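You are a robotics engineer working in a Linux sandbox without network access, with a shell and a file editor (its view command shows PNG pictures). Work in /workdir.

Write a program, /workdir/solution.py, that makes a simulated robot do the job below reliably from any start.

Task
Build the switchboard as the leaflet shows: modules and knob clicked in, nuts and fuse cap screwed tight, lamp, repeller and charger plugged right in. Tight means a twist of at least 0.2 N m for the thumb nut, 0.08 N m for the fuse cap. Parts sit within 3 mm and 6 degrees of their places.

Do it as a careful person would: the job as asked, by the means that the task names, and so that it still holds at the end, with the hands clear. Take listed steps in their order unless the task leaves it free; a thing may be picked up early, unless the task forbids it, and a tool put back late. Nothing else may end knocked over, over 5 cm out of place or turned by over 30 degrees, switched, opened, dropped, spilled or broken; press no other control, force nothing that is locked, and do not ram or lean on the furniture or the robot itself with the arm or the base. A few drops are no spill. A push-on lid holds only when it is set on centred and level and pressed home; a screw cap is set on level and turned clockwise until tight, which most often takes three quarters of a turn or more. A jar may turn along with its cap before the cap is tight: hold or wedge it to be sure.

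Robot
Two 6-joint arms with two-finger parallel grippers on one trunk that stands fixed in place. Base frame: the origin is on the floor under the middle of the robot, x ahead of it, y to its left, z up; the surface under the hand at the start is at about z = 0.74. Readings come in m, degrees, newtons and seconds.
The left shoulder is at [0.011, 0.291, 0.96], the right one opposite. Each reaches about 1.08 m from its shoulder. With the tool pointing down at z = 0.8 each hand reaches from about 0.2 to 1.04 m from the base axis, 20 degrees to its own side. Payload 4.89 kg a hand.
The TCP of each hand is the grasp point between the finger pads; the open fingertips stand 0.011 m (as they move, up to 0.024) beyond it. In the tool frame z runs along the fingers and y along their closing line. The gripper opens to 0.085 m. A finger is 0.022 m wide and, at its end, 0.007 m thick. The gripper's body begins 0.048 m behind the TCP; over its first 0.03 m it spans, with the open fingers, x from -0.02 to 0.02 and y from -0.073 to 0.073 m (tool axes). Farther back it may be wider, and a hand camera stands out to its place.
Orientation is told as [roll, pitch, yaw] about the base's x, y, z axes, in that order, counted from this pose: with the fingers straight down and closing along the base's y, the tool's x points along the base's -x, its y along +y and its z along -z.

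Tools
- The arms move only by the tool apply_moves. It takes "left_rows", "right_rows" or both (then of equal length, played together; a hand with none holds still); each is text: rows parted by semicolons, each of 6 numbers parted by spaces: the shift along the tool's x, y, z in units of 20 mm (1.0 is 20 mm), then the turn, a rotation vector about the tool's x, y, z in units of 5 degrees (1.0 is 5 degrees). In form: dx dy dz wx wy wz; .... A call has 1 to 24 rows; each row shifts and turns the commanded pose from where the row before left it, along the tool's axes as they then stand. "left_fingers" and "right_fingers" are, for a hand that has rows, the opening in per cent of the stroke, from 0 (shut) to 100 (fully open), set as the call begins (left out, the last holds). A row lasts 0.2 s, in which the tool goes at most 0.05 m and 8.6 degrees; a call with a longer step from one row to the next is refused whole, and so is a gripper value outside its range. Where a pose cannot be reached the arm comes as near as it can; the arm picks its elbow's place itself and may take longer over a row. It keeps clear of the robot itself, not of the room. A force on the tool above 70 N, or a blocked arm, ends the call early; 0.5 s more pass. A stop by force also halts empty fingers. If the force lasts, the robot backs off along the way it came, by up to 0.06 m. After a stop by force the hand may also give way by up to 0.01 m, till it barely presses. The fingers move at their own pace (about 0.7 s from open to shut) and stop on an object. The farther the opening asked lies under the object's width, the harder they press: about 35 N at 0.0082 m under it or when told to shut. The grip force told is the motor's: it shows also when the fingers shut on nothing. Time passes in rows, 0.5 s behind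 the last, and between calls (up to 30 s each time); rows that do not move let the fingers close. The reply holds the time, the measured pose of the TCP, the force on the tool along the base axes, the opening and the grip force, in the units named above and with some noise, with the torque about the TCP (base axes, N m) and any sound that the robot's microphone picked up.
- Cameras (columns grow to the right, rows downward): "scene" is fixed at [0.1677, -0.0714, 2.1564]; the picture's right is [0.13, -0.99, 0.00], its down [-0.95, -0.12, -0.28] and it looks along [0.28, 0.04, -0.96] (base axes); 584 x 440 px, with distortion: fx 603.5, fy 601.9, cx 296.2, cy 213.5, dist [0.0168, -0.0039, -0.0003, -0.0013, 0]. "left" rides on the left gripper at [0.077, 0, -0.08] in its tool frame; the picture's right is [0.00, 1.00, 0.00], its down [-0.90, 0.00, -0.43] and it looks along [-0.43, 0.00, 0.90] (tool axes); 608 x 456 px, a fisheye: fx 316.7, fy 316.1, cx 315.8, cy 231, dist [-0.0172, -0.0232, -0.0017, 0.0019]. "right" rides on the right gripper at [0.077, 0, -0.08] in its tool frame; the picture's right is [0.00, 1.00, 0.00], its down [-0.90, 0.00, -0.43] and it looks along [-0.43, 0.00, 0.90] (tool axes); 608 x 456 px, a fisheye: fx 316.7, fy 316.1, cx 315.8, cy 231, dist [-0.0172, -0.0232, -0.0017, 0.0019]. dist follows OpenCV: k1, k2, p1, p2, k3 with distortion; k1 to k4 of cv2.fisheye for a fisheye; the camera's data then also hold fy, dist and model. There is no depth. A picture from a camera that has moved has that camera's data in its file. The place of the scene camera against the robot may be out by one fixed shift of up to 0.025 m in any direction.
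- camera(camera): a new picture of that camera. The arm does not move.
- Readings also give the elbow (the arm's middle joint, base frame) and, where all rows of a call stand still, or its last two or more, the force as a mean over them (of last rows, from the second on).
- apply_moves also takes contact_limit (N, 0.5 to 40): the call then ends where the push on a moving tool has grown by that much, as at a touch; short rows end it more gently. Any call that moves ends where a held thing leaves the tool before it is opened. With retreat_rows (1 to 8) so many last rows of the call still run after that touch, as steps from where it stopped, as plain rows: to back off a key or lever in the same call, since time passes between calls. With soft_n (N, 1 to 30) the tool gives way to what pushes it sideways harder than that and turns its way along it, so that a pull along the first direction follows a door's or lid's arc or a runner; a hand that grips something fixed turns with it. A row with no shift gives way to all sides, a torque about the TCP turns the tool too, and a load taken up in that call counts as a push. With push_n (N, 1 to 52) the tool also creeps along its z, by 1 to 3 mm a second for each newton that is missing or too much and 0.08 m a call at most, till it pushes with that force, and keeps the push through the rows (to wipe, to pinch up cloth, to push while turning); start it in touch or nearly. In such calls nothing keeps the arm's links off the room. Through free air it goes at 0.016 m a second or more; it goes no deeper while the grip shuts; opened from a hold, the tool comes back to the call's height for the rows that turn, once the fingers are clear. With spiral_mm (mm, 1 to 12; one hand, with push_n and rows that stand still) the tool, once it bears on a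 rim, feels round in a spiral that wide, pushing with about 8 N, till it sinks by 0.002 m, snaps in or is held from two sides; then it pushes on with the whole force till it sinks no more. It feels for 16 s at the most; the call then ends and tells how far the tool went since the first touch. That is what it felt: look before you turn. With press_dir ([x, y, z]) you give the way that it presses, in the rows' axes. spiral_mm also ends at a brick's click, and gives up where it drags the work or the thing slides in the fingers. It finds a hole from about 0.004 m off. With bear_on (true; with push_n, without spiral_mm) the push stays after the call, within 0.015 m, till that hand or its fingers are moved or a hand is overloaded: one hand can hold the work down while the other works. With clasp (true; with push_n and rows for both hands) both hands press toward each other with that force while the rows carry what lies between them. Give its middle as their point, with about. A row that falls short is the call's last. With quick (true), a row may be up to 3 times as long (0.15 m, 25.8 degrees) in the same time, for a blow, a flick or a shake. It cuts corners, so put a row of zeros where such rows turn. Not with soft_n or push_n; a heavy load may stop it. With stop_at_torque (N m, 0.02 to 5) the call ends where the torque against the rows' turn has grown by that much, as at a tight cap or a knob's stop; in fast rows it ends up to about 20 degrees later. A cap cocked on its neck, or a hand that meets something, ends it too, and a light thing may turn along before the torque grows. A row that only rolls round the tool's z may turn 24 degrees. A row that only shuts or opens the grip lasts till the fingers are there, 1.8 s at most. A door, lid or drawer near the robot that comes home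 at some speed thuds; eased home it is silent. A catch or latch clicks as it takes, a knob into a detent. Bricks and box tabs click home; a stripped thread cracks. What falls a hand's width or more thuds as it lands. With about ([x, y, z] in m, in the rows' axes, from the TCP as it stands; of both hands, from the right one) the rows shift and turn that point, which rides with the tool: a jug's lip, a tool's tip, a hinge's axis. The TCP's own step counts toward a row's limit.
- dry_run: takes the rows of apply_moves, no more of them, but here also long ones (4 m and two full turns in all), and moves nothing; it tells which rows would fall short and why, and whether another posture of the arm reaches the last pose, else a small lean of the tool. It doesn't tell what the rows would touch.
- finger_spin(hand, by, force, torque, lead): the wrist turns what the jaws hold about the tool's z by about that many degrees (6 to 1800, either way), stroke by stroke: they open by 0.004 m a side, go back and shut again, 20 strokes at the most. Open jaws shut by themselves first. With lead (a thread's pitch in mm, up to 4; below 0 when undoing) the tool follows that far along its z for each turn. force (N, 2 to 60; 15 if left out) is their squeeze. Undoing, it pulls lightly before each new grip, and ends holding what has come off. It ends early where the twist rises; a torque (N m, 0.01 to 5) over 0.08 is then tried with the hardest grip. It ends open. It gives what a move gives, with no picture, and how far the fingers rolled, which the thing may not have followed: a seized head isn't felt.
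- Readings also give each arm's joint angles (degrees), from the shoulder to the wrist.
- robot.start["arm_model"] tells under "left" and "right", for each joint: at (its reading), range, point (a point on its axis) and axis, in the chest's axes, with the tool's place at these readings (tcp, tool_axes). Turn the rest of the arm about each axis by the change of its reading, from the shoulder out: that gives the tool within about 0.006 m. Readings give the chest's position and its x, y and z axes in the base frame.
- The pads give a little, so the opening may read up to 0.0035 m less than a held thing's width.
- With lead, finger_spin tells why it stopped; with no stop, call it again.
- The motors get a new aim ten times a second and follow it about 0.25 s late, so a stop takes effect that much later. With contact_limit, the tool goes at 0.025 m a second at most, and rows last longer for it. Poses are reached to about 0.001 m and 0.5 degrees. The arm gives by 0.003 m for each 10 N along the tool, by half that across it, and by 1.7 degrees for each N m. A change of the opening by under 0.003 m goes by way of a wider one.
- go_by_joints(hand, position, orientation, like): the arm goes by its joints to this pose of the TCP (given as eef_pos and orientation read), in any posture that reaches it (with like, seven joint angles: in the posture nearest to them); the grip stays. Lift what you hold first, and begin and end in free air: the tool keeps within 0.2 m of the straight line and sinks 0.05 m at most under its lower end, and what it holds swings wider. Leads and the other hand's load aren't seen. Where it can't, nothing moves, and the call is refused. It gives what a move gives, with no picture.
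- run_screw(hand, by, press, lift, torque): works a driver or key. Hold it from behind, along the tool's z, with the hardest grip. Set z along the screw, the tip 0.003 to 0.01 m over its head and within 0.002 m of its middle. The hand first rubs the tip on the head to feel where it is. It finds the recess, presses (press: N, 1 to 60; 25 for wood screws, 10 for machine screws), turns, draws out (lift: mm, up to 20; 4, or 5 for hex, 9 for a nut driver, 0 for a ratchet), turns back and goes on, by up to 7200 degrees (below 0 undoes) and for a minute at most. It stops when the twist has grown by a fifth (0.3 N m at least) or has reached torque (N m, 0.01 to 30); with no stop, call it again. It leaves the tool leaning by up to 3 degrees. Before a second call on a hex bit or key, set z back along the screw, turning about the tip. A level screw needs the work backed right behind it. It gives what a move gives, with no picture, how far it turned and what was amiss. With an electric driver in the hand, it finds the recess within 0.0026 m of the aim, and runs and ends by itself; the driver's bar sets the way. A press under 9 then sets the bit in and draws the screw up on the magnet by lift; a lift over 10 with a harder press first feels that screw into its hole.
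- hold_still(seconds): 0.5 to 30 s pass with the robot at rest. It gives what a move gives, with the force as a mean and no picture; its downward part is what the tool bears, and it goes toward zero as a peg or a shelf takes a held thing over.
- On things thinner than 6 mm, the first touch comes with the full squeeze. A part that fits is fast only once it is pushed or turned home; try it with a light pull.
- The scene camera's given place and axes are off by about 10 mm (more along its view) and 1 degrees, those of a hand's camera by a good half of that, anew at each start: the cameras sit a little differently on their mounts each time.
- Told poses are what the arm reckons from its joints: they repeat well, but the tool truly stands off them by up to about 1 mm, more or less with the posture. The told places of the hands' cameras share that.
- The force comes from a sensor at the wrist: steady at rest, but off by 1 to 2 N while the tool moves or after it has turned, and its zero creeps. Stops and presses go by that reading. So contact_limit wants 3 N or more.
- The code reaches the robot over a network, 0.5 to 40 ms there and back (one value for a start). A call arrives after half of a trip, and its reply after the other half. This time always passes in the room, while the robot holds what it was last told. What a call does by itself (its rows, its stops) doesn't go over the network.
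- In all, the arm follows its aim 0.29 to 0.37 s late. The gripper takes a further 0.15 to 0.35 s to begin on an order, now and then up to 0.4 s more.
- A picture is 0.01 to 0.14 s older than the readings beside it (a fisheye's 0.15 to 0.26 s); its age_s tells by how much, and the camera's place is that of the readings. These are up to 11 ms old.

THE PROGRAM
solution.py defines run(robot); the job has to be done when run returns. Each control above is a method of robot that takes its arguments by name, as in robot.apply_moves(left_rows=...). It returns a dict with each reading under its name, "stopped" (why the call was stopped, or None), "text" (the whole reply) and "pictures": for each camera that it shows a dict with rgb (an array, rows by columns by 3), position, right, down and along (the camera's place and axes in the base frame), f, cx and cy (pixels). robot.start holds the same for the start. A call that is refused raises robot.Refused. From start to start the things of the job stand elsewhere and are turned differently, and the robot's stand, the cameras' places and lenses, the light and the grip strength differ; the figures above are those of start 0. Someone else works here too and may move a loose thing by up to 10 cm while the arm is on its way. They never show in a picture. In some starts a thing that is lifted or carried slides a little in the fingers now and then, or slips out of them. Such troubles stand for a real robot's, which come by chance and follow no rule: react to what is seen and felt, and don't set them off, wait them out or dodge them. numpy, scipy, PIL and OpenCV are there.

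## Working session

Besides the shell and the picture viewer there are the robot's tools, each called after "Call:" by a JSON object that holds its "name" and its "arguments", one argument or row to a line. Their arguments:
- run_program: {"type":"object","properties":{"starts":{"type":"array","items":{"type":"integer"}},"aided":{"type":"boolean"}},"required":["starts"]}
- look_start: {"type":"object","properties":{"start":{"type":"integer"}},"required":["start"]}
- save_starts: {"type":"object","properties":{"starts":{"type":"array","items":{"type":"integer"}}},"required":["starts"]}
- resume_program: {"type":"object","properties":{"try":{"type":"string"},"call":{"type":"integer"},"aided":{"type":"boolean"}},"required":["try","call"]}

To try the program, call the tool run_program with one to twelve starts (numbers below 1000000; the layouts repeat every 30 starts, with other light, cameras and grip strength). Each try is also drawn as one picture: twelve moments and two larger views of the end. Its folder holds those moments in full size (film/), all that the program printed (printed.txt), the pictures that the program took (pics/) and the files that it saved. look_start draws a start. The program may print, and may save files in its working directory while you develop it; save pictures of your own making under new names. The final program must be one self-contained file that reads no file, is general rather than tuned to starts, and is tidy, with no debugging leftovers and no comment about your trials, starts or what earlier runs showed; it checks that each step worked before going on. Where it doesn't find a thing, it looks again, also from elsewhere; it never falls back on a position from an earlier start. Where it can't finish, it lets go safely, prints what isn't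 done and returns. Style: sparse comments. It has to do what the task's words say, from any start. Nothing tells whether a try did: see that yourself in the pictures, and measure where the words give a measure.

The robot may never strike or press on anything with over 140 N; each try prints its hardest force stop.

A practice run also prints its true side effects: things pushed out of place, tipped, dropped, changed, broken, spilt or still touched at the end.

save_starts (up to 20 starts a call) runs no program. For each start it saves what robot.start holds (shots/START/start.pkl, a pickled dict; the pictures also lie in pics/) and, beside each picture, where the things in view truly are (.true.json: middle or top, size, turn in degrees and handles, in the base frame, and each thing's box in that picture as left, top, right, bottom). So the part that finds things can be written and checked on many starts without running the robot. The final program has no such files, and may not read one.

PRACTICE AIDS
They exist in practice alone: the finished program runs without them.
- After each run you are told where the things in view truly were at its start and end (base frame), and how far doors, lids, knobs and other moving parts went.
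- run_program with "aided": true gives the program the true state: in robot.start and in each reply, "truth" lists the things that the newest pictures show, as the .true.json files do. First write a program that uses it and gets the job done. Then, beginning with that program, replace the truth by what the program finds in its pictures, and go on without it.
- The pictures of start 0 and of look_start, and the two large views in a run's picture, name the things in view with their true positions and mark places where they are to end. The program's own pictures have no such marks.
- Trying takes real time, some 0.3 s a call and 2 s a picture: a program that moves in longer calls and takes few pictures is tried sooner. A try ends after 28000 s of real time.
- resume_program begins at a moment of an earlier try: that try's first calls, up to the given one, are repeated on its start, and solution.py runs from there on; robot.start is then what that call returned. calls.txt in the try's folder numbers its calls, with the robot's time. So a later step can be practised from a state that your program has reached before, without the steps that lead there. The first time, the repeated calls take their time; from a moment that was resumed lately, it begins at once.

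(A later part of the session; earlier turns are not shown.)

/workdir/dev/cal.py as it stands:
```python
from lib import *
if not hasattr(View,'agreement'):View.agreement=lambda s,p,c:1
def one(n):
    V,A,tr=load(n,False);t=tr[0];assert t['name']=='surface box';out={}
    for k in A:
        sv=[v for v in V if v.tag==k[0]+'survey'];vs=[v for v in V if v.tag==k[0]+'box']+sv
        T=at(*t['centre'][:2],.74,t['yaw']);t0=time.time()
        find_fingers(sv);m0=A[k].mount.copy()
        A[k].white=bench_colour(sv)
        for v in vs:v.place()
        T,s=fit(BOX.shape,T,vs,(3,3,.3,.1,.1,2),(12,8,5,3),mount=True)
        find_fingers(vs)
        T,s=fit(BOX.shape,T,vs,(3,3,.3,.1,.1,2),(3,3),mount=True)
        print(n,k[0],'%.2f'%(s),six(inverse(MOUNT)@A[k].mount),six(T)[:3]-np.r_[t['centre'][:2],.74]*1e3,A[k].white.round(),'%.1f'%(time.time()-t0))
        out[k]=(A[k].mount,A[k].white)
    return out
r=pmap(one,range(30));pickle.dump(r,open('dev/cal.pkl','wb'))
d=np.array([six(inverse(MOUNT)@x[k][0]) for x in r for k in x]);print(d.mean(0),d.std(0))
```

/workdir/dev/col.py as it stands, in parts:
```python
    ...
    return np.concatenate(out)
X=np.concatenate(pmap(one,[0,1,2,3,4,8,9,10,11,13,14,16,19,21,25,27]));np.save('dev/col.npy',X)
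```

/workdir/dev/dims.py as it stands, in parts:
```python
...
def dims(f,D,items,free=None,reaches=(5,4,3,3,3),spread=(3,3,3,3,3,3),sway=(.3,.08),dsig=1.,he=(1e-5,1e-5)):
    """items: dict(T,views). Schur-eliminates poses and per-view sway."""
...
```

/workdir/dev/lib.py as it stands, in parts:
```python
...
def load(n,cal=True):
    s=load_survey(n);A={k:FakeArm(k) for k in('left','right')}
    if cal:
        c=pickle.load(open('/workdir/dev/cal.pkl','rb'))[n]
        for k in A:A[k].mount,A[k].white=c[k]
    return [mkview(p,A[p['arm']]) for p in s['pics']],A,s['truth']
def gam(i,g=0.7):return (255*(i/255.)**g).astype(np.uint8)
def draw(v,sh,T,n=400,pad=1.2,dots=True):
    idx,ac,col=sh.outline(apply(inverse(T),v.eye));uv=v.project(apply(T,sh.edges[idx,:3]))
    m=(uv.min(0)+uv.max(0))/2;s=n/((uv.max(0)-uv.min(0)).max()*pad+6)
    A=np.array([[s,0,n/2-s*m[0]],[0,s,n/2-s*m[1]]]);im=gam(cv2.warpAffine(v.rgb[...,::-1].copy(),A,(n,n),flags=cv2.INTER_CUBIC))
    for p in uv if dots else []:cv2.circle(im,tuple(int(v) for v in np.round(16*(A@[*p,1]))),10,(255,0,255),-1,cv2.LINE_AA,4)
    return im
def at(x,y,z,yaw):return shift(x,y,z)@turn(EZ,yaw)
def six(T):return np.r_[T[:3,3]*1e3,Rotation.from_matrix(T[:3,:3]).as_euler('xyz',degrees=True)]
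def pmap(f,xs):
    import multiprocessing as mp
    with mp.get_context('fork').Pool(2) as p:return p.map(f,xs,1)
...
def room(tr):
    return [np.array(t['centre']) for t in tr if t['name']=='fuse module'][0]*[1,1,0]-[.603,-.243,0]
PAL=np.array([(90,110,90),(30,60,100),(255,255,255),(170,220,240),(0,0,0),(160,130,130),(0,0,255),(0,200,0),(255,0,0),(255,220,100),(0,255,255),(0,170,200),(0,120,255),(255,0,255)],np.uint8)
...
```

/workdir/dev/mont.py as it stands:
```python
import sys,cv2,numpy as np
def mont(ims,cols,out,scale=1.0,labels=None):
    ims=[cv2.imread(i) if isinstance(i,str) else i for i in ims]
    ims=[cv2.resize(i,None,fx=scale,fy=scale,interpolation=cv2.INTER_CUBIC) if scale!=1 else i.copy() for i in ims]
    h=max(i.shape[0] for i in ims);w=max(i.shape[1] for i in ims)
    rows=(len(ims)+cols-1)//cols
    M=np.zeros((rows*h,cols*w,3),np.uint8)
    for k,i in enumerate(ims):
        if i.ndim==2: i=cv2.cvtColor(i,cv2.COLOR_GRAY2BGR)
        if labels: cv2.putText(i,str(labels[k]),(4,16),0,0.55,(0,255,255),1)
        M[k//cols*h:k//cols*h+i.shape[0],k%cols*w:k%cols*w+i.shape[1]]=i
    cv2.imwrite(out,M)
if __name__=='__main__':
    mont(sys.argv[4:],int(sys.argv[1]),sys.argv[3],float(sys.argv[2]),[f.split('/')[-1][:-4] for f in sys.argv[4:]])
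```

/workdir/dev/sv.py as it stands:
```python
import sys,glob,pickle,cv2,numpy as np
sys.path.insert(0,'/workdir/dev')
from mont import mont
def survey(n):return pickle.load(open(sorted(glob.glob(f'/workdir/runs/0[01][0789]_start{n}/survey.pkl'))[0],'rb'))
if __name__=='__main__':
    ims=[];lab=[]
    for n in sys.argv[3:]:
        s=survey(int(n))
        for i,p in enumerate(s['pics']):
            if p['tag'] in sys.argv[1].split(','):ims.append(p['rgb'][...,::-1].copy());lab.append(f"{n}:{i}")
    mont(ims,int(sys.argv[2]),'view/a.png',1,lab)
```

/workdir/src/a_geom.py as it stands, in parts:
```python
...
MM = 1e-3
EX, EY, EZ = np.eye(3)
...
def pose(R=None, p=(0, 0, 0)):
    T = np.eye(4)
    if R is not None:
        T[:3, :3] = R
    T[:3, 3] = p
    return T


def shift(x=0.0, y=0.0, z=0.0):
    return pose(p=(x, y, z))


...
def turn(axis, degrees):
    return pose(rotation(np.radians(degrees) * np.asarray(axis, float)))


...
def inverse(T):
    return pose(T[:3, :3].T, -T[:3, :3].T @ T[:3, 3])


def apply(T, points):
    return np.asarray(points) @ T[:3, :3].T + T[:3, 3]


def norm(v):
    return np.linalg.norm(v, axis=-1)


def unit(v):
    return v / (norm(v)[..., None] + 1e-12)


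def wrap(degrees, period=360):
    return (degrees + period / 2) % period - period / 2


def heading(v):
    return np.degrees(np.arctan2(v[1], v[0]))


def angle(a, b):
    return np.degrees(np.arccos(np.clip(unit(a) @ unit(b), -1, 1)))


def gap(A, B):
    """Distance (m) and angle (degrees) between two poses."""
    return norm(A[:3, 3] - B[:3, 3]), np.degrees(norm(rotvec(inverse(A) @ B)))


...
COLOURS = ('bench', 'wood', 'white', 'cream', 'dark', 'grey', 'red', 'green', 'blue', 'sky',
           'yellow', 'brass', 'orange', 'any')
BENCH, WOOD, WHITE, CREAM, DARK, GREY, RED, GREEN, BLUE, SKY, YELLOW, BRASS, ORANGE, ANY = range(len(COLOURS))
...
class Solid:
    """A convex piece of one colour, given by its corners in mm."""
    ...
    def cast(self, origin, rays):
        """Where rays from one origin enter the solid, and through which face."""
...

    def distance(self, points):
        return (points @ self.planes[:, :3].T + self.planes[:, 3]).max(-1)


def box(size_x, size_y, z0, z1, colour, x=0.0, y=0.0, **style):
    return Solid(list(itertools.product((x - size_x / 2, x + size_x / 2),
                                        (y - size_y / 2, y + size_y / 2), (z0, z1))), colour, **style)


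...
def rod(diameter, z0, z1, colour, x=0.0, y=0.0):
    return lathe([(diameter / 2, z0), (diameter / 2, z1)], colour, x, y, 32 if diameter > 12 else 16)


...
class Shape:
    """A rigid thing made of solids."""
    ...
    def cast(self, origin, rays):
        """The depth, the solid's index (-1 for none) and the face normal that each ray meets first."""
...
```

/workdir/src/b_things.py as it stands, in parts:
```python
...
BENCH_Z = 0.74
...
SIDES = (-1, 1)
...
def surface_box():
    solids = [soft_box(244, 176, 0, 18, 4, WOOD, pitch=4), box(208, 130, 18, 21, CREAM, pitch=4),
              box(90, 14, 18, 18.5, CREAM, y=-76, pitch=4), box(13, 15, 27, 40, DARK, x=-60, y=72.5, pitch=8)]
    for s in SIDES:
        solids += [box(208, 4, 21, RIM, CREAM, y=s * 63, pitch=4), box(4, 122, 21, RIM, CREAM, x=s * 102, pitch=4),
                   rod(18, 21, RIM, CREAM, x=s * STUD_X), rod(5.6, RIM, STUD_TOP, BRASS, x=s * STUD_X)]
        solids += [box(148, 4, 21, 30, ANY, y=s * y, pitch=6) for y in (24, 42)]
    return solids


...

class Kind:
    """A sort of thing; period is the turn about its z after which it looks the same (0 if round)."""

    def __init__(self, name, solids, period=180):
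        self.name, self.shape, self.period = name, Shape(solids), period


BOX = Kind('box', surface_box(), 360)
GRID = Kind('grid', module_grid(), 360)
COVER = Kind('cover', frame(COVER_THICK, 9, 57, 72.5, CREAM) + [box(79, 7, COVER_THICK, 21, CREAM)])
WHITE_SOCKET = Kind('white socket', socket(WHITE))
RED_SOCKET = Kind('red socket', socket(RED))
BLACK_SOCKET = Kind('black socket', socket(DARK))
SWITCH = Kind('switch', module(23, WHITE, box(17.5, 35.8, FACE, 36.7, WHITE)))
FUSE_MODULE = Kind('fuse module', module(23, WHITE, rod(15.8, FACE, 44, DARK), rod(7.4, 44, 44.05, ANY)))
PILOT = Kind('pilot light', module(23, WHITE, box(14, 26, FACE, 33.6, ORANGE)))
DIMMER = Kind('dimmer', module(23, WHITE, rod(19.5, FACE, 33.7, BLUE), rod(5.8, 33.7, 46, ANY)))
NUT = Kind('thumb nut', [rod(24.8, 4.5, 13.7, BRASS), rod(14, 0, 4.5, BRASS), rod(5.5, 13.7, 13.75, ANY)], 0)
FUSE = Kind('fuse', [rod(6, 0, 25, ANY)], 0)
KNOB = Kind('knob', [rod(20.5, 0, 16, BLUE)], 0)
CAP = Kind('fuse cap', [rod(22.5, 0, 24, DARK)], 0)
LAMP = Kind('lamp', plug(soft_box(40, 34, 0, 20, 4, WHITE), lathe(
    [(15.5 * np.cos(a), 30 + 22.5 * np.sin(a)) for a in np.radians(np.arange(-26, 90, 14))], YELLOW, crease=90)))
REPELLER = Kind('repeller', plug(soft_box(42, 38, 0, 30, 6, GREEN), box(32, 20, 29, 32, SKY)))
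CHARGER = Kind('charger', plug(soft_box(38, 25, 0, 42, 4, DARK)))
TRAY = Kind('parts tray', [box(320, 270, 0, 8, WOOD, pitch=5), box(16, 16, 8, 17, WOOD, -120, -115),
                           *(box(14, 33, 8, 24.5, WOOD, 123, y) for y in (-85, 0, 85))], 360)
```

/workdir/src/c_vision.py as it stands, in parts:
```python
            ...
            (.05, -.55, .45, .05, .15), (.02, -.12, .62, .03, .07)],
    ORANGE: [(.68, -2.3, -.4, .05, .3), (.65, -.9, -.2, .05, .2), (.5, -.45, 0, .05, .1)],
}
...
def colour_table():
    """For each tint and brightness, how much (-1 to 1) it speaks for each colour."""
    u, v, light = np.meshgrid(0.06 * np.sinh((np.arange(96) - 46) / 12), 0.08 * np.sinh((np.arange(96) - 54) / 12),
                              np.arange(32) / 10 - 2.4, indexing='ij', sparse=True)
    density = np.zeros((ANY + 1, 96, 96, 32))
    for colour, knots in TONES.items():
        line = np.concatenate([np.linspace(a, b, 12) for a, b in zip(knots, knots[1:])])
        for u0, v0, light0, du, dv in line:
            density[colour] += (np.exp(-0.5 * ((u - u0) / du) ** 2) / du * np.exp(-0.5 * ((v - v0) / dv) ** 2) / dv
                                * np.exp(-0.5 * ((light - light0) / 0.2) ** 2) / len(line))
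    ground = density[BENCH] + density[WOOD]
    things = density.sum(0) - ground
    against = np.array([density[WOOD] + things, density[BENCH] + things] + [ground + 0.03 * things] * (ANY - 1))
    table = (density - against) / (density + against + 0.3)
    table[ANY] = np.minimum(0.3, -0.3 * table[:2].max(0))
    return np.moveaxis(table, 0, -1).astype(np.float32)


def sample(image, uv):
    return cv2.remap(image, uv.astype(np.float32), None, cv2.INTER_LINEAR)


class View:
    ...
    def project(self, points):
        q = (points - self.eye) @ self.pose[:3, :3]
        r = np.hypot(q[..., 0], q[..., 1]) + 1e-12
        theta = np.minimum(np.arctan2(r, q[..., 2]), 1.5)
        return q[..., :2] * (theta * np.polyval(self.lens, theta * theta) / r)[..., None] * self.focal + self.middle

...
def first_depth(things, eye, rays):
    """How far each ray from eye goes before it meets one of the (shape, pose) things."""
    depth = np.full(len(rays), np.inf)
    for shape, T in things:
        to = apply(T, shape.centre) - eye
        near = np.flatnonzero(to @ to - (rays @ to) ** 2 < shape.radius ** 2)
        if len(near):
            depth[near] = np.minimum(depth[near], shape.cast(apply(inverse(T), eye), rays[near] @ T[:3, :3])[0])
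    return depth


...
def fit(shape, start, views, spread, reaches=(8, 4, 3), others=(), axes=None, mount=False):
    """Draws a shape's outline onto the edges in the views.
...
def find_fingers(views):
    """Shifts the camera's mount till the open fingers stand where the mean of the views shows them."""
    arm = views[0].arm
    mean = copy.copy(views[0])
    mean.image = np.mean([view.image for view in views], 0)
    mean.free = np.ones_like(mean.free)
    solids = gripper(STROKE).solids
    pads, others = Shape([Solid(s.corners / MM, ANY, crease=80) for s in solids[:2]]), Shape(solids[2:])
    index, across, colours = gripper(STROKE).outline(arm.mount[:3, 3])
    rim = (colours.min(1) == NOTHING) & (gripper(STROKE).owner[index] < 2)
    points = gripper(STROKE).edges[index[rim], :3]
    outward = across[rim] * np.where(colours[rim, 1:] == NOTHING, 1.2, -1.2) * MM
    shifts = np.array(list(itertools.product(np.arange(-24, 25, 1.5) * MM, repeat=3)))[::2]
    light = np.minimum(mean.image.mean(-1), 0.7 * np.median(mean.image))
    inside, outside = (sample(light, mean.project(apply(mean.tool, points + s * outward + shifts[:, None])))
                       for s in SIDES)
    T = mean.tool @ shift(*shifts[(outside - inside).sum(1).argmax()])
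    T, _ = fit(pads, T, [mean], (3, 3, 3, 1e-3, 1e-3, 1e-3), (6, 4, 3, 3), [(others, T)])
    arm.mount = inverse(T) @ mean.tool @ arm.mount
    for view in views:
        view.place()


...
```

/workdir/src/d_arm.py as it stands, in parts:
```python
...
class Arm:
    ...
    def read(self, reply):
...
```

View /workdir/view/a.png

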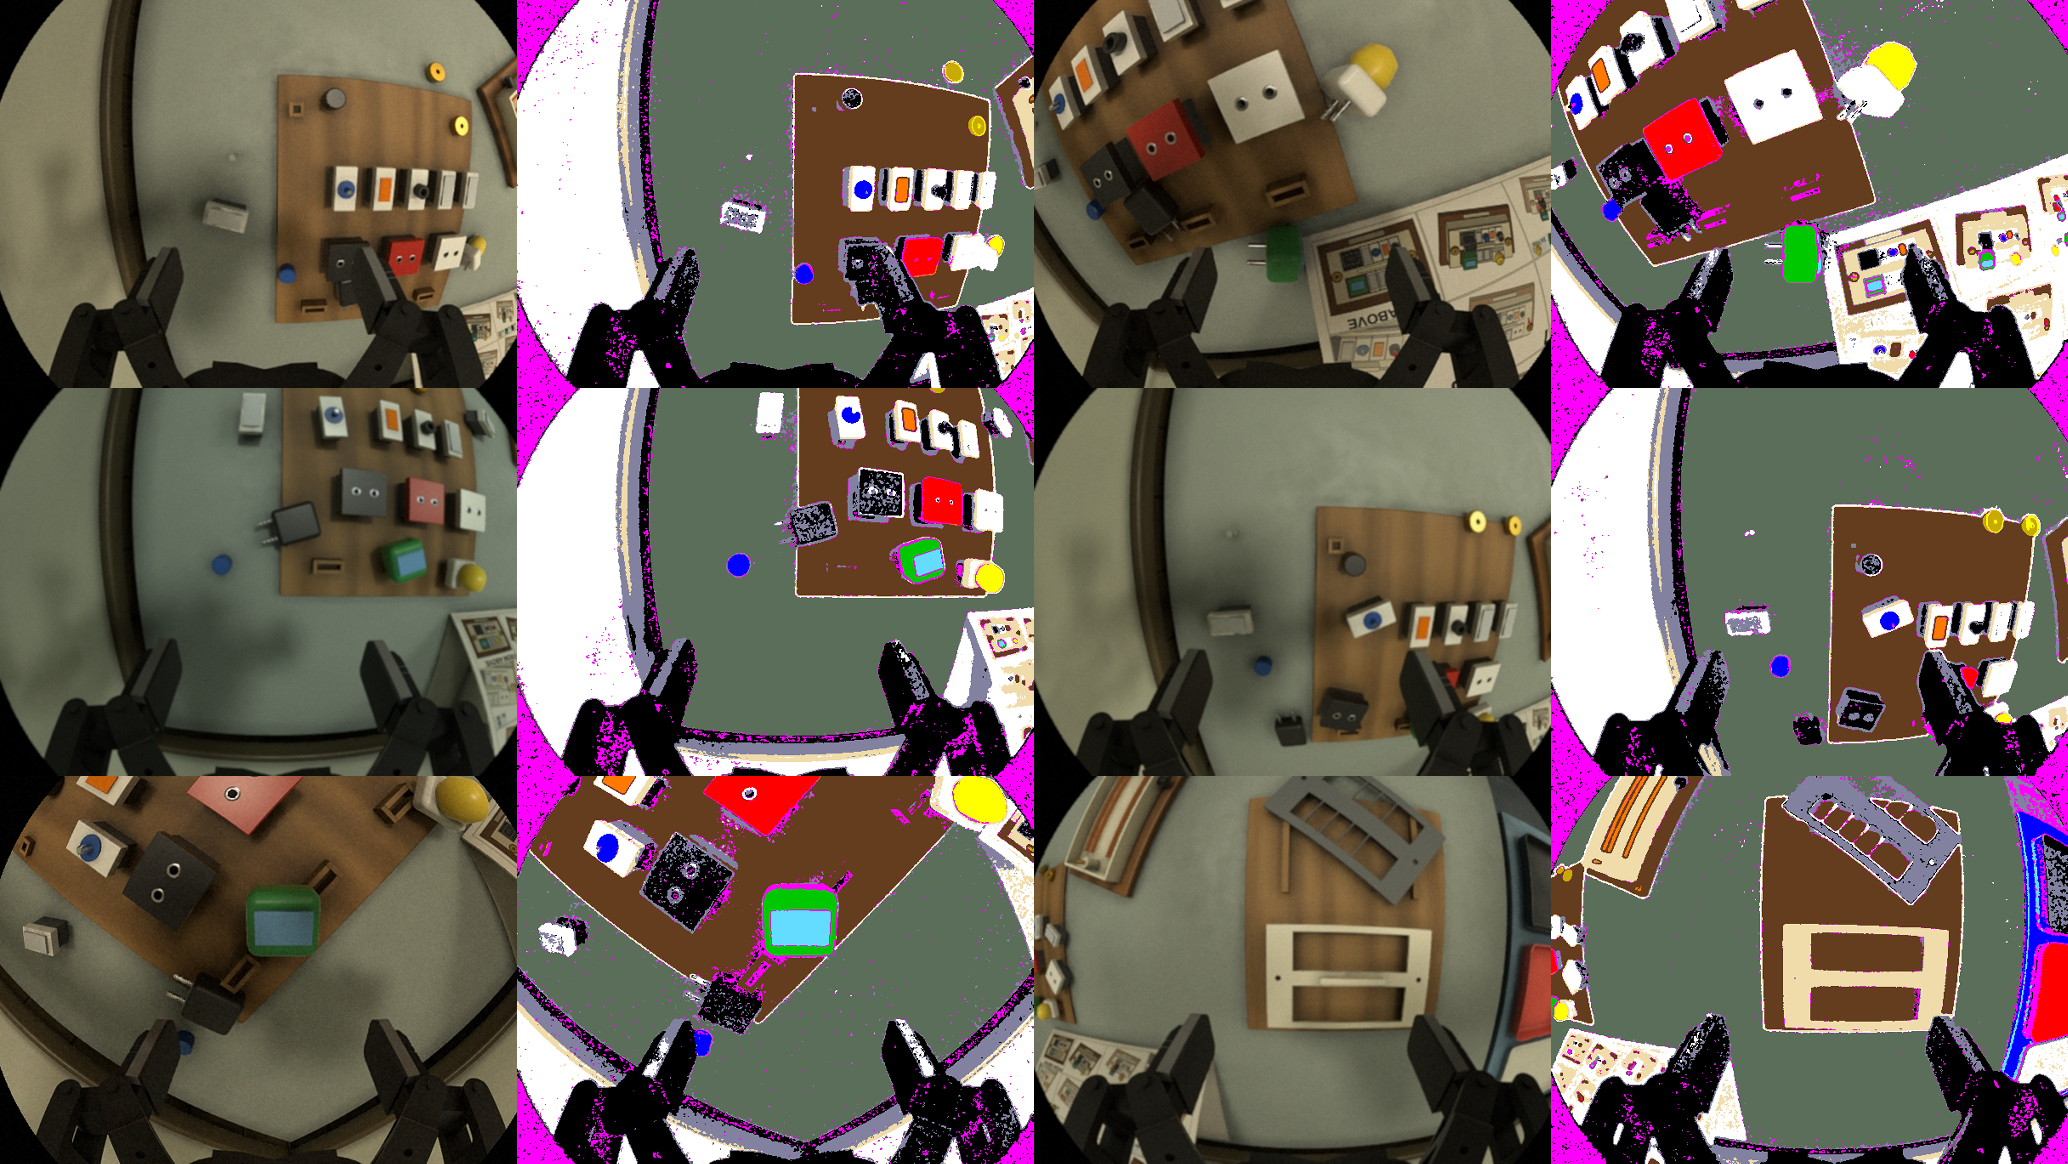

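```bash
cd /workdir; sed -i 's/box(148, 4, 21, 30, ANY/box(148, 4, 21, 30, ORANGE/' src/b_things.py; sed -i 's/ORANGE: \[(.68, -2.3, -.4, .05, .3), (.65, -.9, -.2, .05, .2), (.5, -.45, 0, .05, .1)\]/ORANGE: [(.68, -2.3, -.4, .05, .3), (.65, -.9, -.2, .05, .2), (.55, -.8, -.9, .06, .15), (.35, -.35, .3, .07, .1)]/' src/c_vision.py
cat > dev/t2.py <<'E'
from dims import *
V,A,tr=load(0)
def leaf(D):return [box(D['h'],D['w'],-1.5,0,WHITE,pitch=6)]
T=at(.9,.025,.87,0)@turn(EY,-60);vs=[V[i] for i in(0,1,2,3,13,14,15)]
D=dict(h=300,w=430);sh=Shape(leaf(D));T,_=fit(sh,T,vs,(20,20,20,1,10,2),(20,15,10,6))
it=[dict(T=T,views=vs)];sh=dims(leaf,D,it,reaches=(12,8,6,4,3),dsig=10);print(six(it[0]['T']),apply(it[0]['T'],sh.corners)*1e3)
ims=[draw(V[i],sh,it[0]['T'],500) for i in(0,3)]
def rack(D):return [box(D['X'],D['Y'],0,8,WOOD,pitch=5)]+[box(D['l'],D['w'],8,D['z'],WOOD,x=a*D['x'],y=b*D['y'],pitch=4) for a in SIDES for b in SIDES]
V,A,tr=load(3);D=dict(X=320,Y=270,l=120,w=8,z=21,x=82,y=82);sh=Shape(rack(D));vs=V[:4]+V[7:11]
T,_=fit(sh,at(.643,.183,.74,0),vs,(5,5,.3,.1,.1,2));it=[dict(T=T,views=vs)];sh=dims(rack,D,it,reaches=(8,6,4,3),spread=(2,2,.1,.1,.1,1));print(six(it[0]['T']))
ims+=[draw(V[1],sh,it[0]['T'],500)]
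V,A,tr=load(0)
for y in(-.6,-.63,-.66):
    row=[]
    for v in [V[11],V[12],V[15],V[24],V[23]]:
        x,z=np.meshgrid(v.eye[0]+np.arange(-50,50)*.001,1.0-np.arange(500)*.001);row.append(gam(sample(v.rgb,v.project(np.stack([x,x*0+y,z],-1)))[...,::-1]))
    ims.append(np.hstack(row))
mont(ims,3,'view/a.png')
E
python dev/t2.py
```

```text
{'h': 297.6, 'w': 419.57} support 0.749
[901.85  16.66 875.02   0.08 -59.9   -1.19] [[ 824.45 -191.56  745.38]
 [ 823.16 -191.54  746.14]
 [ 832.63  227.92  745.67]
 [ 831.33  227.95  746.43]
 [ 973.67 -194.65 1002.85]
 [ 972.37 -194.62 1003.6 ]
 [ 981.85  224.84 1003.14]
 [ 980.55  224.86 1003.89]]
{'X': 319.93, 'Y': 270.1, 'l': 119.75, 'w': 8.13, 'z': 16.76, 'x': 81.63, 'y': 81.31} support 0.068
[645.21 184.63 740.78  -0.74   0.56   0.23]
```

View /workdir/view/a.png

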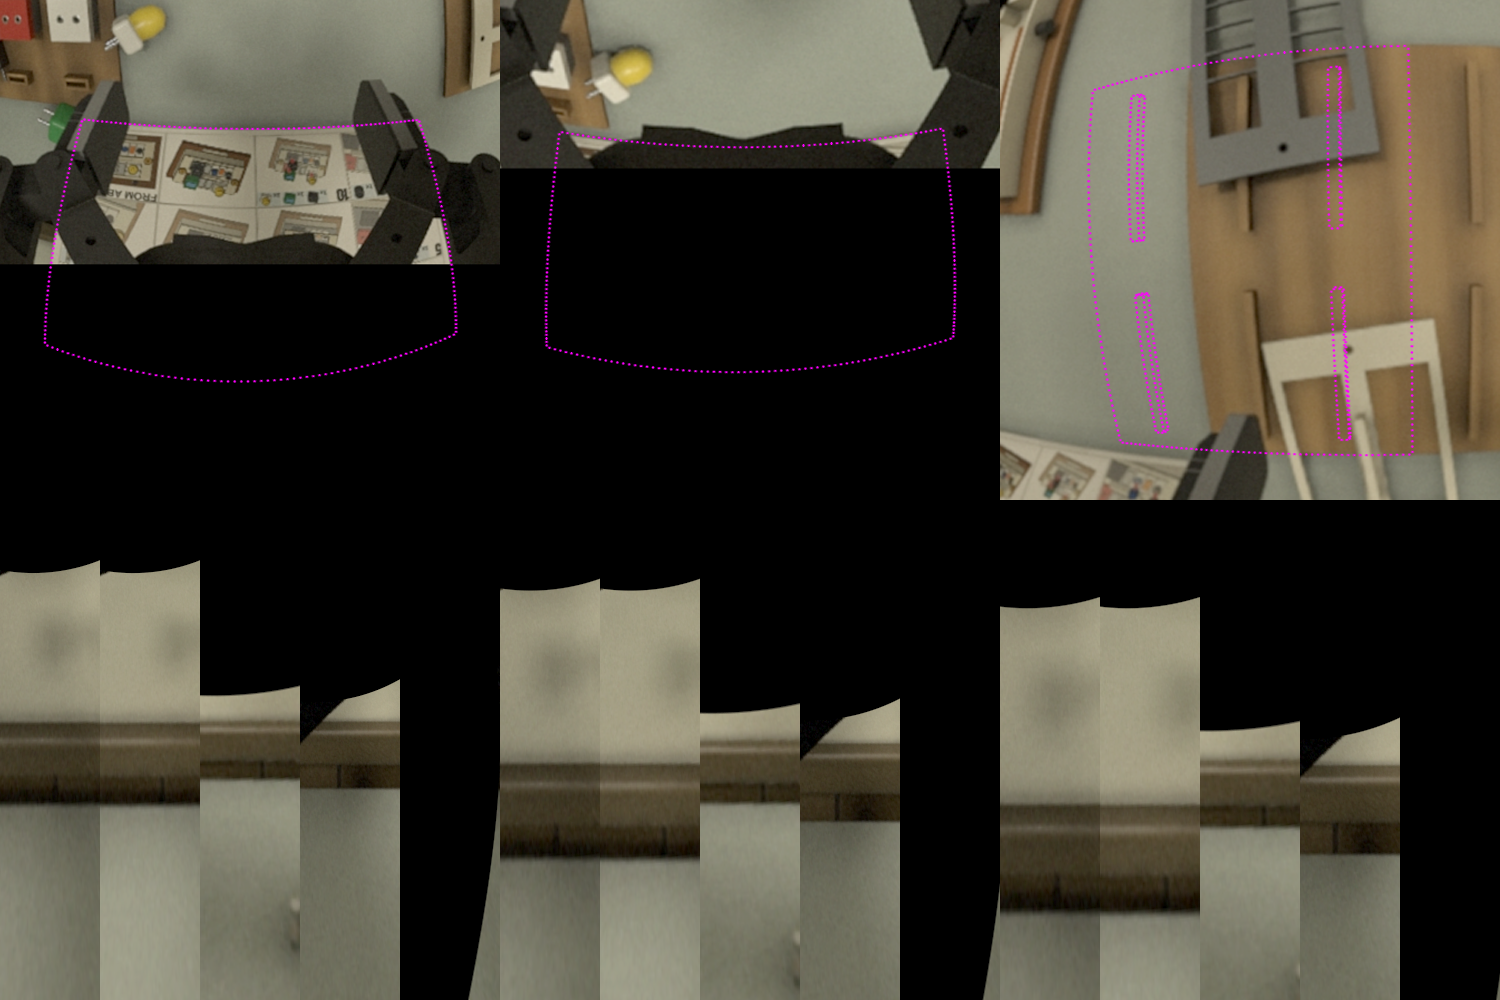

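```bash
cd /workdir
python - <<'E'
s=open('src/b_things.py').read()
a=s.index("class Kind:");b=s.index("BOX = Kind")
s=s[:a]+'''class Kind:
    """A sort of thing; period is the turn about its z after which it looks the same (0 if round)."""

    def __init__(self, name, colour, solids, period=180):
        self.name, self.colour, self.shape, self.period = name, colour, Shape(solids), period
        self.large = self.shape.radius > 0.1
        self.cell = np.clip(self.shape.radius / 14, 1.5 * MM, 9 * MM)
        self.skin, self.skin_colours = self.shape.skin(0.65 * self.cell)
        rests = [(np.eye(4), period)]
        if not self.large:
            rests += [(turn(EX, 90), 360), (turn(EX, 180), period)] + [(turn(EY, 90), 360)] * bool(period)
        self.rests = [np.array([turn(EZ, yaw) @ T @ shift(*-self.shape.centre)
                                for yaw in range(0, max(turns, 1), 5 if self.large else 15)]) for T, turns in rests]


class Thing:
    def __init__(self, kind, T):
        self.kind, self.shape, self.pose, self.fitted = kind, kind.shape, T, False

    @property
    def centre(self):
        return apply(self.pose, self.shape.centre)

    @property
    def foot(self):
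        return apply(self.pose, self.shape.corners)[:, 2].min()


'''+s[b:]
for n,c in dict([('box','CREAM'),('grid','GREY'),('cover','CREAM'),('white socket','WHITE'),('red socket','RED'),('black socket','DARK'),('switch','WHITE'),('fuse module','WHITE'),('pilot light','WHITE'),('dimmer','WHITE'),('thumb nut','BRASS'),('fuse','ANY'),('knob','BLUE'),('fuse cap','DARK'),('lamp','YELLOW'),('repeller','GREEN'),('charger','DARK'),('parts tray','WOOD')]).items():
    s=s.replace(f"Kind('{n}', ",f"Kind('{n}', {c}, ")
a=s.index("TRAY = Kind")
s=s[:a]+'''TRAY = Kind('parts tray', WOOD, [
    box(320, 270, 0, 8, WOOD, pitch=5), box(16, 16, 8, 17, WOOD, -120, -115), box(8, 8, 17, 17.1, ANY, -120, -115),
    *(box(14, 33, 8, 24.5, WOOD, 123, y) for y in (-85, 0, 85)),
    *(box(6, 25, 24.5, 24.6, ANY, 123, y) for y in (-85, 0, 85))], 360)
LEAFLET = Kind('leaflet', WHITE, [Solid([(x, s * 210, z) for x, z in ((-75, 0), (-75, 6), (74, 264), (90, 0))
                                         for s in SIDES], WHITE, pitch=6)], 360)
'''
s=s.replace("rod(20.5, 0, 16, BLUE)]","rod(20.5, 0, 16, BLUE), rod(7, -0.05, 0, ANY)]").replace("rod(22.5, 0, 24, DARK)]","rod(22.5, 0, 24, DARK), rod(17, -0.05, 0, ANY)]")
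open('src/b_things.py','w').write(s)
s=open('src/a_geom.py').read()
s=s.replace('''    def distance(self, points):
        return np.min([s.distance''','''    def skin(self, pitch):
        """Points all over the surface, and their colours."""
        points, colours = [], []
        for solid in self.solids:
            counts = np.ceil((solid.high - solid.low) / pitch).astype(int) + 1
            grid = np.stack(np.meshgrid(*map(np.linspace, solid.low, solid.high, counts)), -1).reshape(-1, 3)
            depth = solid.distance(grid)
            points.append(grid[(depth < 1e-6) & (depth > -0.9 * pitch)])
            colours.append(np.full(len(points[-1]), solid.colour))
        return np.concatenate(points), np.concatenate(colours)

    def distance(self, points):
        return np.min([s.distance''')
open('src/a_geom.py','w').write(s)
s=open('src/c_vision.py').read()
s=s.replace('''meets one of the (shape, pose) things."""''','''meets one of the things."""''').replace('''    for shape, T in things:
        to = apply(T, shape.centre) - eye
''','''    for thing in things:
        shape, T, to = thing.shape, thing.pose, thing.centre - eye
''').replace("[(others, T)])","[Thing(Kind('hand', DARK, solids[2:]), T)])").replace("pads, others = Shape([Solid(s.corners / MM, ANY, crease=80) for s in solids[:2]]), Shape(solids[2:])","pads = Shape([Solid(s.corners / MM, ANY, crease=80) for s in solids[:2]])")
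open('src/c_vision.py','w').write(s)
E
cat > src/cc_find.py <<'E'


# ---------------------------------------------------------------- finding things

def plane(xs, ys, z):
    return np.stack(np.broadcast_arrays(np.asarray(xs)[:, None], ys, z), -1)


def ground(things, point):
    """The height of the bench, or of the things on it, under a point."""
    return max(BENCH_Z, 2 - first_depth(things, np.r_[point[:2], 2], -EZ[None])[0])


def best_views(views, point, count):
    """The views that show a point from near by and from high enough."""
    ring = point + 0.015 * np.array([EX, -EX, EY, -EY])
    merits = [(sample(v.free, v.project(ring)[None]).mean() - 0.4) * (unit(v.eye - point)[2] - 0.4) ** 0.5
              / norm(v.eye - point) if unit(v.eye - point)[2] > 0.5 else 0 for v in views]
    return [views[i] for i in np.argsort(merits)[::-1][:count] if merits[i] > 0]


def unexplained(view, things):
    """The pixels of a view that none of the things accounts for."""
    taken = np.zeros(view.free.shape, np.uint8)
    for thing in things:
        if thing.kind is TRAY or (thing.centre - view.eye) @ view.pose[:3, 2] < -thing.shape.radius:
            continue
        for solid in thing.shape.solids:
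            area = np.zeros_like(taken)
            uv = view.project(apply(thing.pose, solid.edges[:, :3]))
            cv2.fillConvexPoly(area, cv2.convexHull(uv.round().astype(np.int32)), 1)
            rows, columns = np.nonzero(area)
            if thing.kind is LEAFLET:
                same = np.isfinite(first_depth([thing], view.eye, view.rays(np.c_[columns, rows])))
            else:
                same = view.votes(view.image[rows, columns])[:, solid.colour] > -0.5
            taken[rows[same], columns[same]] = 1
    return view.free * (1 - cv2.dilate(taken, np.ones((3, 3), np.uint8)))


def likely_spots(kind, views, masks, xs, ys, count):
    """Where the views show most of a kind's colour."""
    size = kind.shape.radius * (0.45 if kind.large else 0.25) / (xs[1] - xs[0])
    spots = plane(xs, ys, BENCH_Z + 0.004 + min(0.03, 0.8 * kind.shape.corners[:, 2].max()))
    total, weight = 0.0, 0.02
    for view in views:
        uv = view.project(spots)
        share = unit(view.eye - spots)[..., 2] ** 6
        total += share * sample(masks[view], uv) * np.maximum(view.votes(sample(view.image, uv))[..., kind.colour], 0)
        weight += share * sample(view.free, uv)
    level = ndimage.gaussian_filter(total / weight, size)
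    peaks = (level == ndimage.maximum_filter(level, int(3 * size) + 2)) & (level > 0.15)
    return spots[peaks][np.argsort(-level[peaks])[:count]]


def match(kind, poses, views, masks, spot, span):
    """Slides each pose of a kind about a spot on the ground. Gives its best sum of votes (mm2) and place."""
    steps = int(span / kind.cell)
    points = np.einsum('oij,pj->opi', poses[:, :3, :3], kind.skin, optimize=True) + poses[:, None, :3, 3]
    origin = spot - EZ * points[0, :, 2].min()
    middle = origin[2]
    points = (points + origin).astype(np.float32)
    colours = np.unique(kind.skin_colours)
    scores = 0.0
    for view in views:
        eye = view.eye.astype(np.float32)
        scale = np.float32(middle - eye[2]) / np.minimum(points[..., 2] - eye[2], 0.55 * (middle - eye[2]))
        cells = np.rint((eye[:2] - spot[:2] + (points[..., :2] - eye[:2]) * scale[..., None]) / kind.cell).astype(int)
        half = min(np.abs(cells).max(), 40)
        size = 2 * half + 1
        cells = cells.clip(-half, half) + half
        nearest = np.zeros(len(poses) * size * size, int)
        np.maximum.at(nearest, ((np.arange(len(poses))[:, None] * size + cells[..., 0]) * size + cells[..., 1]).ravel(),
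                      ((scale * 1e5).astype(int) * 16 + kind.skin_colours).ravel())
        stencils = (nearest.reshape(len(poses), 1, -1) % 16 == colours[:, None]).astype(np.float32)
        line = np.arange(-half - steps, half + steps + 1) * kind.cell
        uv = view.project(plane(spot[0] + line, spot[1] + line, middle))
        votes = view.votes(sample(view.image, uv))[..., colours] * sample(masks[view], uv)[..., None]
        windows = np.lib.stride_tricks.sliding_window_view(votes, (size, size), (0, 1))
        scores += stencils.reshape(len(poses), -1) @ windows.reshape((2 * steps + 1) ** 2, -1).T
    places = (np.array(np.divmod(scores.argmax(1), 2 * steps + 1)).T - steps) * kind.cell
    return [(score * (kind.cell / MM) ** 2 / len(views), shift(*place) @ shift(*origin) @ T)
            for score, place, T in zip(scores.max(1), places, poses)]


def judge(thing, views, others):
    """The sum (mm2 a view) and the mean of the votes for a thing's colours where it should show."""
    total = area = 0.0
    for view in views:
        reach = norm(thing.centre - view.eye)
        uv = view.project(apply(thing.pose, thing.kind.skin))
        low, high = uv.min(0).clip(0, view.free.shape[::-1]), uv.max(0).clip(0, view.free.shape[::-1])
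        pitch = max(1.0, np.sqrt(np.prod(high - low) / (12000 if thing.kind.large else 2500)))
        uv = plane(*(np.arange(a, b + pitch, pitch) for a, b in zip(low, high)), 0)[..., :2]
        free = sample(view.free, uv) > 0.9
        rays, votes = view.rays(uv[free]), view.votes(sample(view.image, uv)[free])
        depth, which, _ = thing.shape.cast(apply(inverse(thing.pose), view.eye), rays @ thing.pose[:3, :3])
        hit = np.flatnonzero(which >= 0)
        hit = hit[first_depth([t for t in others if t.kind is not TRAY], view.eye, rays[hit]) > depth[hit] + MM]
        size = (pitch * reach / view.focal[0] / MM) ** 2
        total += votes[hit, thing.shape.colours[which[hit]]].sum() * size
        area += len(hit) * size
    return total / len(views), total / (area + 20)


def refine(thing, views, others, reaches=(8, 5, 3), spread=(4, 4, 3, 6, 6, 8)):
    """Fits a thing to the views, and notes how well it does."""
    thing.pose, thing.support = fit(thing.shape, thing.pose, views, spread, reaches, others)
    total, thing.likeness = judge(thing, views, others)
    thing.merit = total * (0.2 + thing.support)
    return thing


def plausible(thing):
    return thing.likeness > 0.45 and thing.support > 0.35 and thing.likeness + thing.support > 1.05


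def guesses(kinds, views, masks, others, spot, span):
    """The things of these kinds that might be near a spot, the likeliest first."""
    large = kinds[0].large
    views = best_views(views, spot, 5 if large else 4)
    if not views:
        return []
    spot = np.r_[spot[:2], ground([t for t in others if t.kind is TRAY], spot)]
    rough = []
    for kind in kinds:
        for poses in kind.rests:
            found = sorted(match(kind, poses, views, masks, np.r_[spot[:2], min(spot[2], BENCH_Z + 0.008)], span),
                           key=lambda f: -f[0])
            other = [f for f in found if abs(wrap(gap(f[1], found[0][1])[1], 180 if len(poses) < 24 else 360)) > 50]
            rough += [(score, Thing(kind, T)) for score, T in found[:1] + other[:1]]
    rough.sort(key=lambda r: -r[0])
    style = ((20, 12, 6, 3), (10, 10, 8, 4, 4, 4)) if large else ()
    fine = [refine(thing, views, others, *style) for score, thing in rough[:7] if score > 0.7 * rough[0][0] > 0]
    return sorted(fine, key=lambda t: -t.merit)


def find(kinds, views, others, xs, ys):
    """Looks all over the views for one thing of each listed kind."""
    wanted, found = list(kinds), []
    for colour in (CREAM, GREY, WOOD, RED, GREEN, YELLOW, BRASS, WHITE, BLUE, DARK):
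        tried = []
        while group := list(dict.fromkeys(k for k in wanted if k.colour == colour)):
            masks = {view: unexplained(view, others + found) for view in views}
            count = sum(k.colour == colour for k in wanted) + 2
            spots = [s for s in likely_spots(min(group, key=lambda k: k.shape.radius), views, masks, xs, ys, count)
                     if all(norm(s - t) > 0.006 for t in tried)]
            tried += spots
            things = [t for spot in spots
                      for t in guesses(group, views, masks, others + found, spot, 0.1 if group[0].large else 0.025)]
            before = len(found)
            for thing in sorted(filter(plausible, things), key=lambda t: -t.merit):
                if thing.kind in wanted and not any(overlap(thing, t) for t in others + found):
                    wanted.remove(thing.kind)
                    found.append(thing)
            if len(found) == before:
                break
    return found


def overlap(a, b):
    return b.kind is not TRAY and (b.shape.distance(apply(inverse(b.pose) @ a.pose, a.kind.skin)) < 0).mean() > 0.1
E
cat > dev/tfind.py <<'E'
from lib import *
PARTS=[WHITE_SOCKET,RED_SOCKET,BLACK_SOCKET,SWITCH,SWITCH,SWITCH,FUSE_MODULE,PILOT,DIMMER,NUT,NUT,KNOB,CAP,CHARGER,REPELLER,LAMP]
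NM={BOX:'surface box',GRID:'module grid',COVER:'cover plate',SWITCH:'switch module',PILOT:'pilot module',DIMMER:'dimmer module',FUSE_MODULE:'fuse module',NUT:'thumb nut',CAP:'fuse cap',WHITE_SOCKET:'socket module',RED_SOCKET:'socket module',BLACK_SOCKET:'socket module',FUSE:'cartridge fuse'}
def one(n):
    V,A,tr=load(n);o=room(tr);t0=time.time();L=[v for v in V if v.tag=='lsurvey'];R=[v for v in V if v.tag=='rsurvey']
    xs=np.arange(.3,1.02+o[0],.004);ys=np.arange(-.57+o[1],.5,.004)
    th=find([BOX,COVER,GRID],L,[],xs[::2],ys[::2]);t1=time.time()
    th+=find([TRAY],R,th,xs[::2],ys[ys<0][::2]);t2=time.time()
    lf=Thing(LEAFLET,at(*(o+[.902,.017,.74]),0));refine(lf,L+R,th,(20,20,12,6,3),(20,20,.3,.1,.1,3));th.append(lf)
    th+=find(PARTS,R,th,xs,ys[ys<.1]);t3=time.time();msg=[]
    for k in set(PARTS+[BOX,COVER,GRID,TRAY]):
        if sum(t.kind is k for t in th)<max(1,PARTS.count(k)):msg.append('MISSING '+k.name)
    for t in th:
        c=[q for q in tr if q['name']==NM.get(t.kind)];tilt=angle(t.pose[:3,2],EZ)
        if c:
            q=min(c,key=lambda q:norm(q['centre']-t.centre));d=(t.centre-q['centre'])*1e3;dy=wrap(heading(t.pose[:3,0])-q['yaw'],t.kind.period) if t.kind.period and tilt<45 else 0
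            if norm(d)>3 or abs(tilt-q['tilt'])>5 or abs(dy)>3:msg.append(f"{t.kind.name} d={d.round(0)} tilt {tilt:.0f}/{q['tilt']} dyaw {dy:.0f}")
        if t.kind is TRAY and abs(heading(t.pose[:3,0]))>2:msg.append('tray '+str(six(t.pose)))
        if t.support<.5 or t.likeness<.6:msg.append(f'({t.kind.name} s{t.support:.2f} l{t.likeness:.2f})')
    print(n,'%.0f %.0f %.0f'%(t1-t0,t2-t1,t3-t2),'; '.join(msg))
    return [(t.kind.name,t.pose) for t in th]
if __name__=='__main__':
    ns=[int(a) for a in sys.argv[1:]] or range(30);colour_table()
    r=pmap(one,ns)
    if len(ns)==30:pickle.dump(r,open('dev/found.pkl','wb'))
E
time python dev/tfind.py 0 1 2 3 4 5
```

```text
1 2 1 9 MISSING parts tray; MISSING fuse cap; (leaflet s0.92 l0.51); thumb nut d=[-2. -1. -1.] tilt 6/0 dyaw 0; (switch s0.72 l0.51)
0 2 1 10 MISSING parts tray; MISSING fuse cap; (leaflet s0.81 l0.52); (charger s0.40 l0.79)
2 2 1 9 MISSING parts tray; MISSING fuse cap; (leaflet s0.91 l0.50); (pilot light s0.83 l0.54); (black socket s0.74 l0.56); (charger s0.79 l0.58)
3 2 1 10 MISSING parts tray; MISSING fuse cap; (leaflet s0.88 l0.51); (knob s0.77 l0.56); (charger s0.78 l0.49)
4 2 1 10 MISSING switch; MISSING parts tray; MISSING fuse cap; (leaflet s0.89 l0.44); switch d=[-1.  1.  0.] tilt 6/0 dyaw -0; (charger s0.72 l0.59)
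5 2 1 9 MISSING parts tray; (leaflet s0.90 l0.48); thumb nut d=[-2.  1. -2.] tilt 9/47 dyaw 0; (thumb nut s0.68 l0.52); (fuse cap s0.80 l0.49)
real	0m36.516s
user	1m10.790s
sys	0m0.424s
```

```bash
cd /workdir; python - <<'E'
s=open('src/c_vision.py').read()
s=s.replace("""    table[ANY] = np.minimum(0.3, -0.3 * table[:2].max(0))
""","""    table[ANY] = -0.3 * table[:2].max(0)
    table[WOOD] = np.maximum(table[WOOD], -0.6 - 0.4 * table[BENCH])
""")
open('src/c_vision.py','w').write(s)
E
cat > dev/t2.py <<'E'
from lib import *
X=np.load('dev/col.npy');v=load(0)[0][0];v.arm.white=np.ones(3)
for j in range(ANY):
    w=v.votes(X[X[:,0]==j,1:4].astype(np.float32));print('%7s'%COLOURS[j],w.mean(0).round(1))
ims=[]
for n in(0,1,2,3):
    V,A,tr=load(n);q=[t for t in tr if t['name']=='fuse cap'][0];t=Thing(CAP,at(*q['centre'],0)@shift(z=-.012))
    vs=best_views([v for v in V if v.tag=='rsurvey'],t.centre,4);refine(t,vs,[]);print(t.support,t.likeness)
    for v in vs:
        ims.append(draw(v,t.shape,t.pose,200,2));w=v.votes(v.image)[...,DARK];v.rgb=np.repeat((127+127*w[...,None]).astype(np.uint8),3,2);ims.append(draw(v,t.shape,t.pose,200,2))
mont(ims,8,'view/a.png')
E
python dev/t2.py
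```

```text
  bench [ 0.9 -1.  -1.  -1.  -1.  -1.  -1.  -1.  -1.  -1.  -1.  -1.  -1.  -0.3]
   wood [-1.   0.9 -1.  -1.  -1.  -0.9 -1.  -1.  -1.  -1.  -1.  -1.  -0.9 -0.3]
  white [-1.  -0.2  0.9 -0.4 -0.4 -0.6 -1.  -1.  -1.  -1.  -1.  -0.9 -1.   0.3]
  cream [-1.  -0.2  0.3  0.9 -1.  -0.9 -1.  -1.  -1.  -1.  -1.  -0.9 -1.   0.3]
   dark [-1.  -0.2 -0.6 -0.7  0.8  0.5 -0.8 -0.8 -0.8 -0.8 -0.8 -0.8 -0.8  0.3]
   grey [-0.9 -0.2 -0.5 -0.9  0.3  0.7 -0.9 -0.9 -0.9 -0.9 -0.9 -0.9 -0.9  0.3]
    red [-0.9 -0.2 -0.5 -0.5 -0.5 -0.5  0.9 -0.5 -0.5 -0.5 -0.5 -0.5 -0.5  0.3]
  green [-0.9 -0.2 -0.6 -0.6 -0.6 -0.6 -0.6  0.9 -0.6 -0.6 -0.6 -0.6 -0.6  0.3]
   blue [-1.  -0.2 -0.7 -0.7 -0.7 -0.7 -0.7 -0.7  0.9 -0.7 -0.7 -0.7 -0.7  0.3]
    sky [-1.  -0.2 -0.9 -0.9 -0.9 -0.9 -0.9 -0.9 -0.7  0.9 -0.9 -0.9 -0.9  0.3]
 yellow [-1.  -0.2 -0.8 -0.8 -0.8 -0.8 -0.8 -0.8 -0.8 -0.8  0.9 -0.2 -0.8  0.3]
  brass [-1.  -0.2 -0.5 -0.6 -0.6 -0.6 -0.6 -0.6 -0.6 -0.6 -0.   0.8 -0.5  0.3]
 orange [-1.  -0.2 -0.5 -0.5 -0.5 -0.5 -0.5 -0.5 -0.5 -0.5 -0.5 -0.5  0.9  0.3]
0.6560892644738356 0.1974783023823648
0.711170867224432 0.26420771514036834
0.8587572951082082 0.42786521176895287
0.7462915229888857 0.4211216112091292
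```

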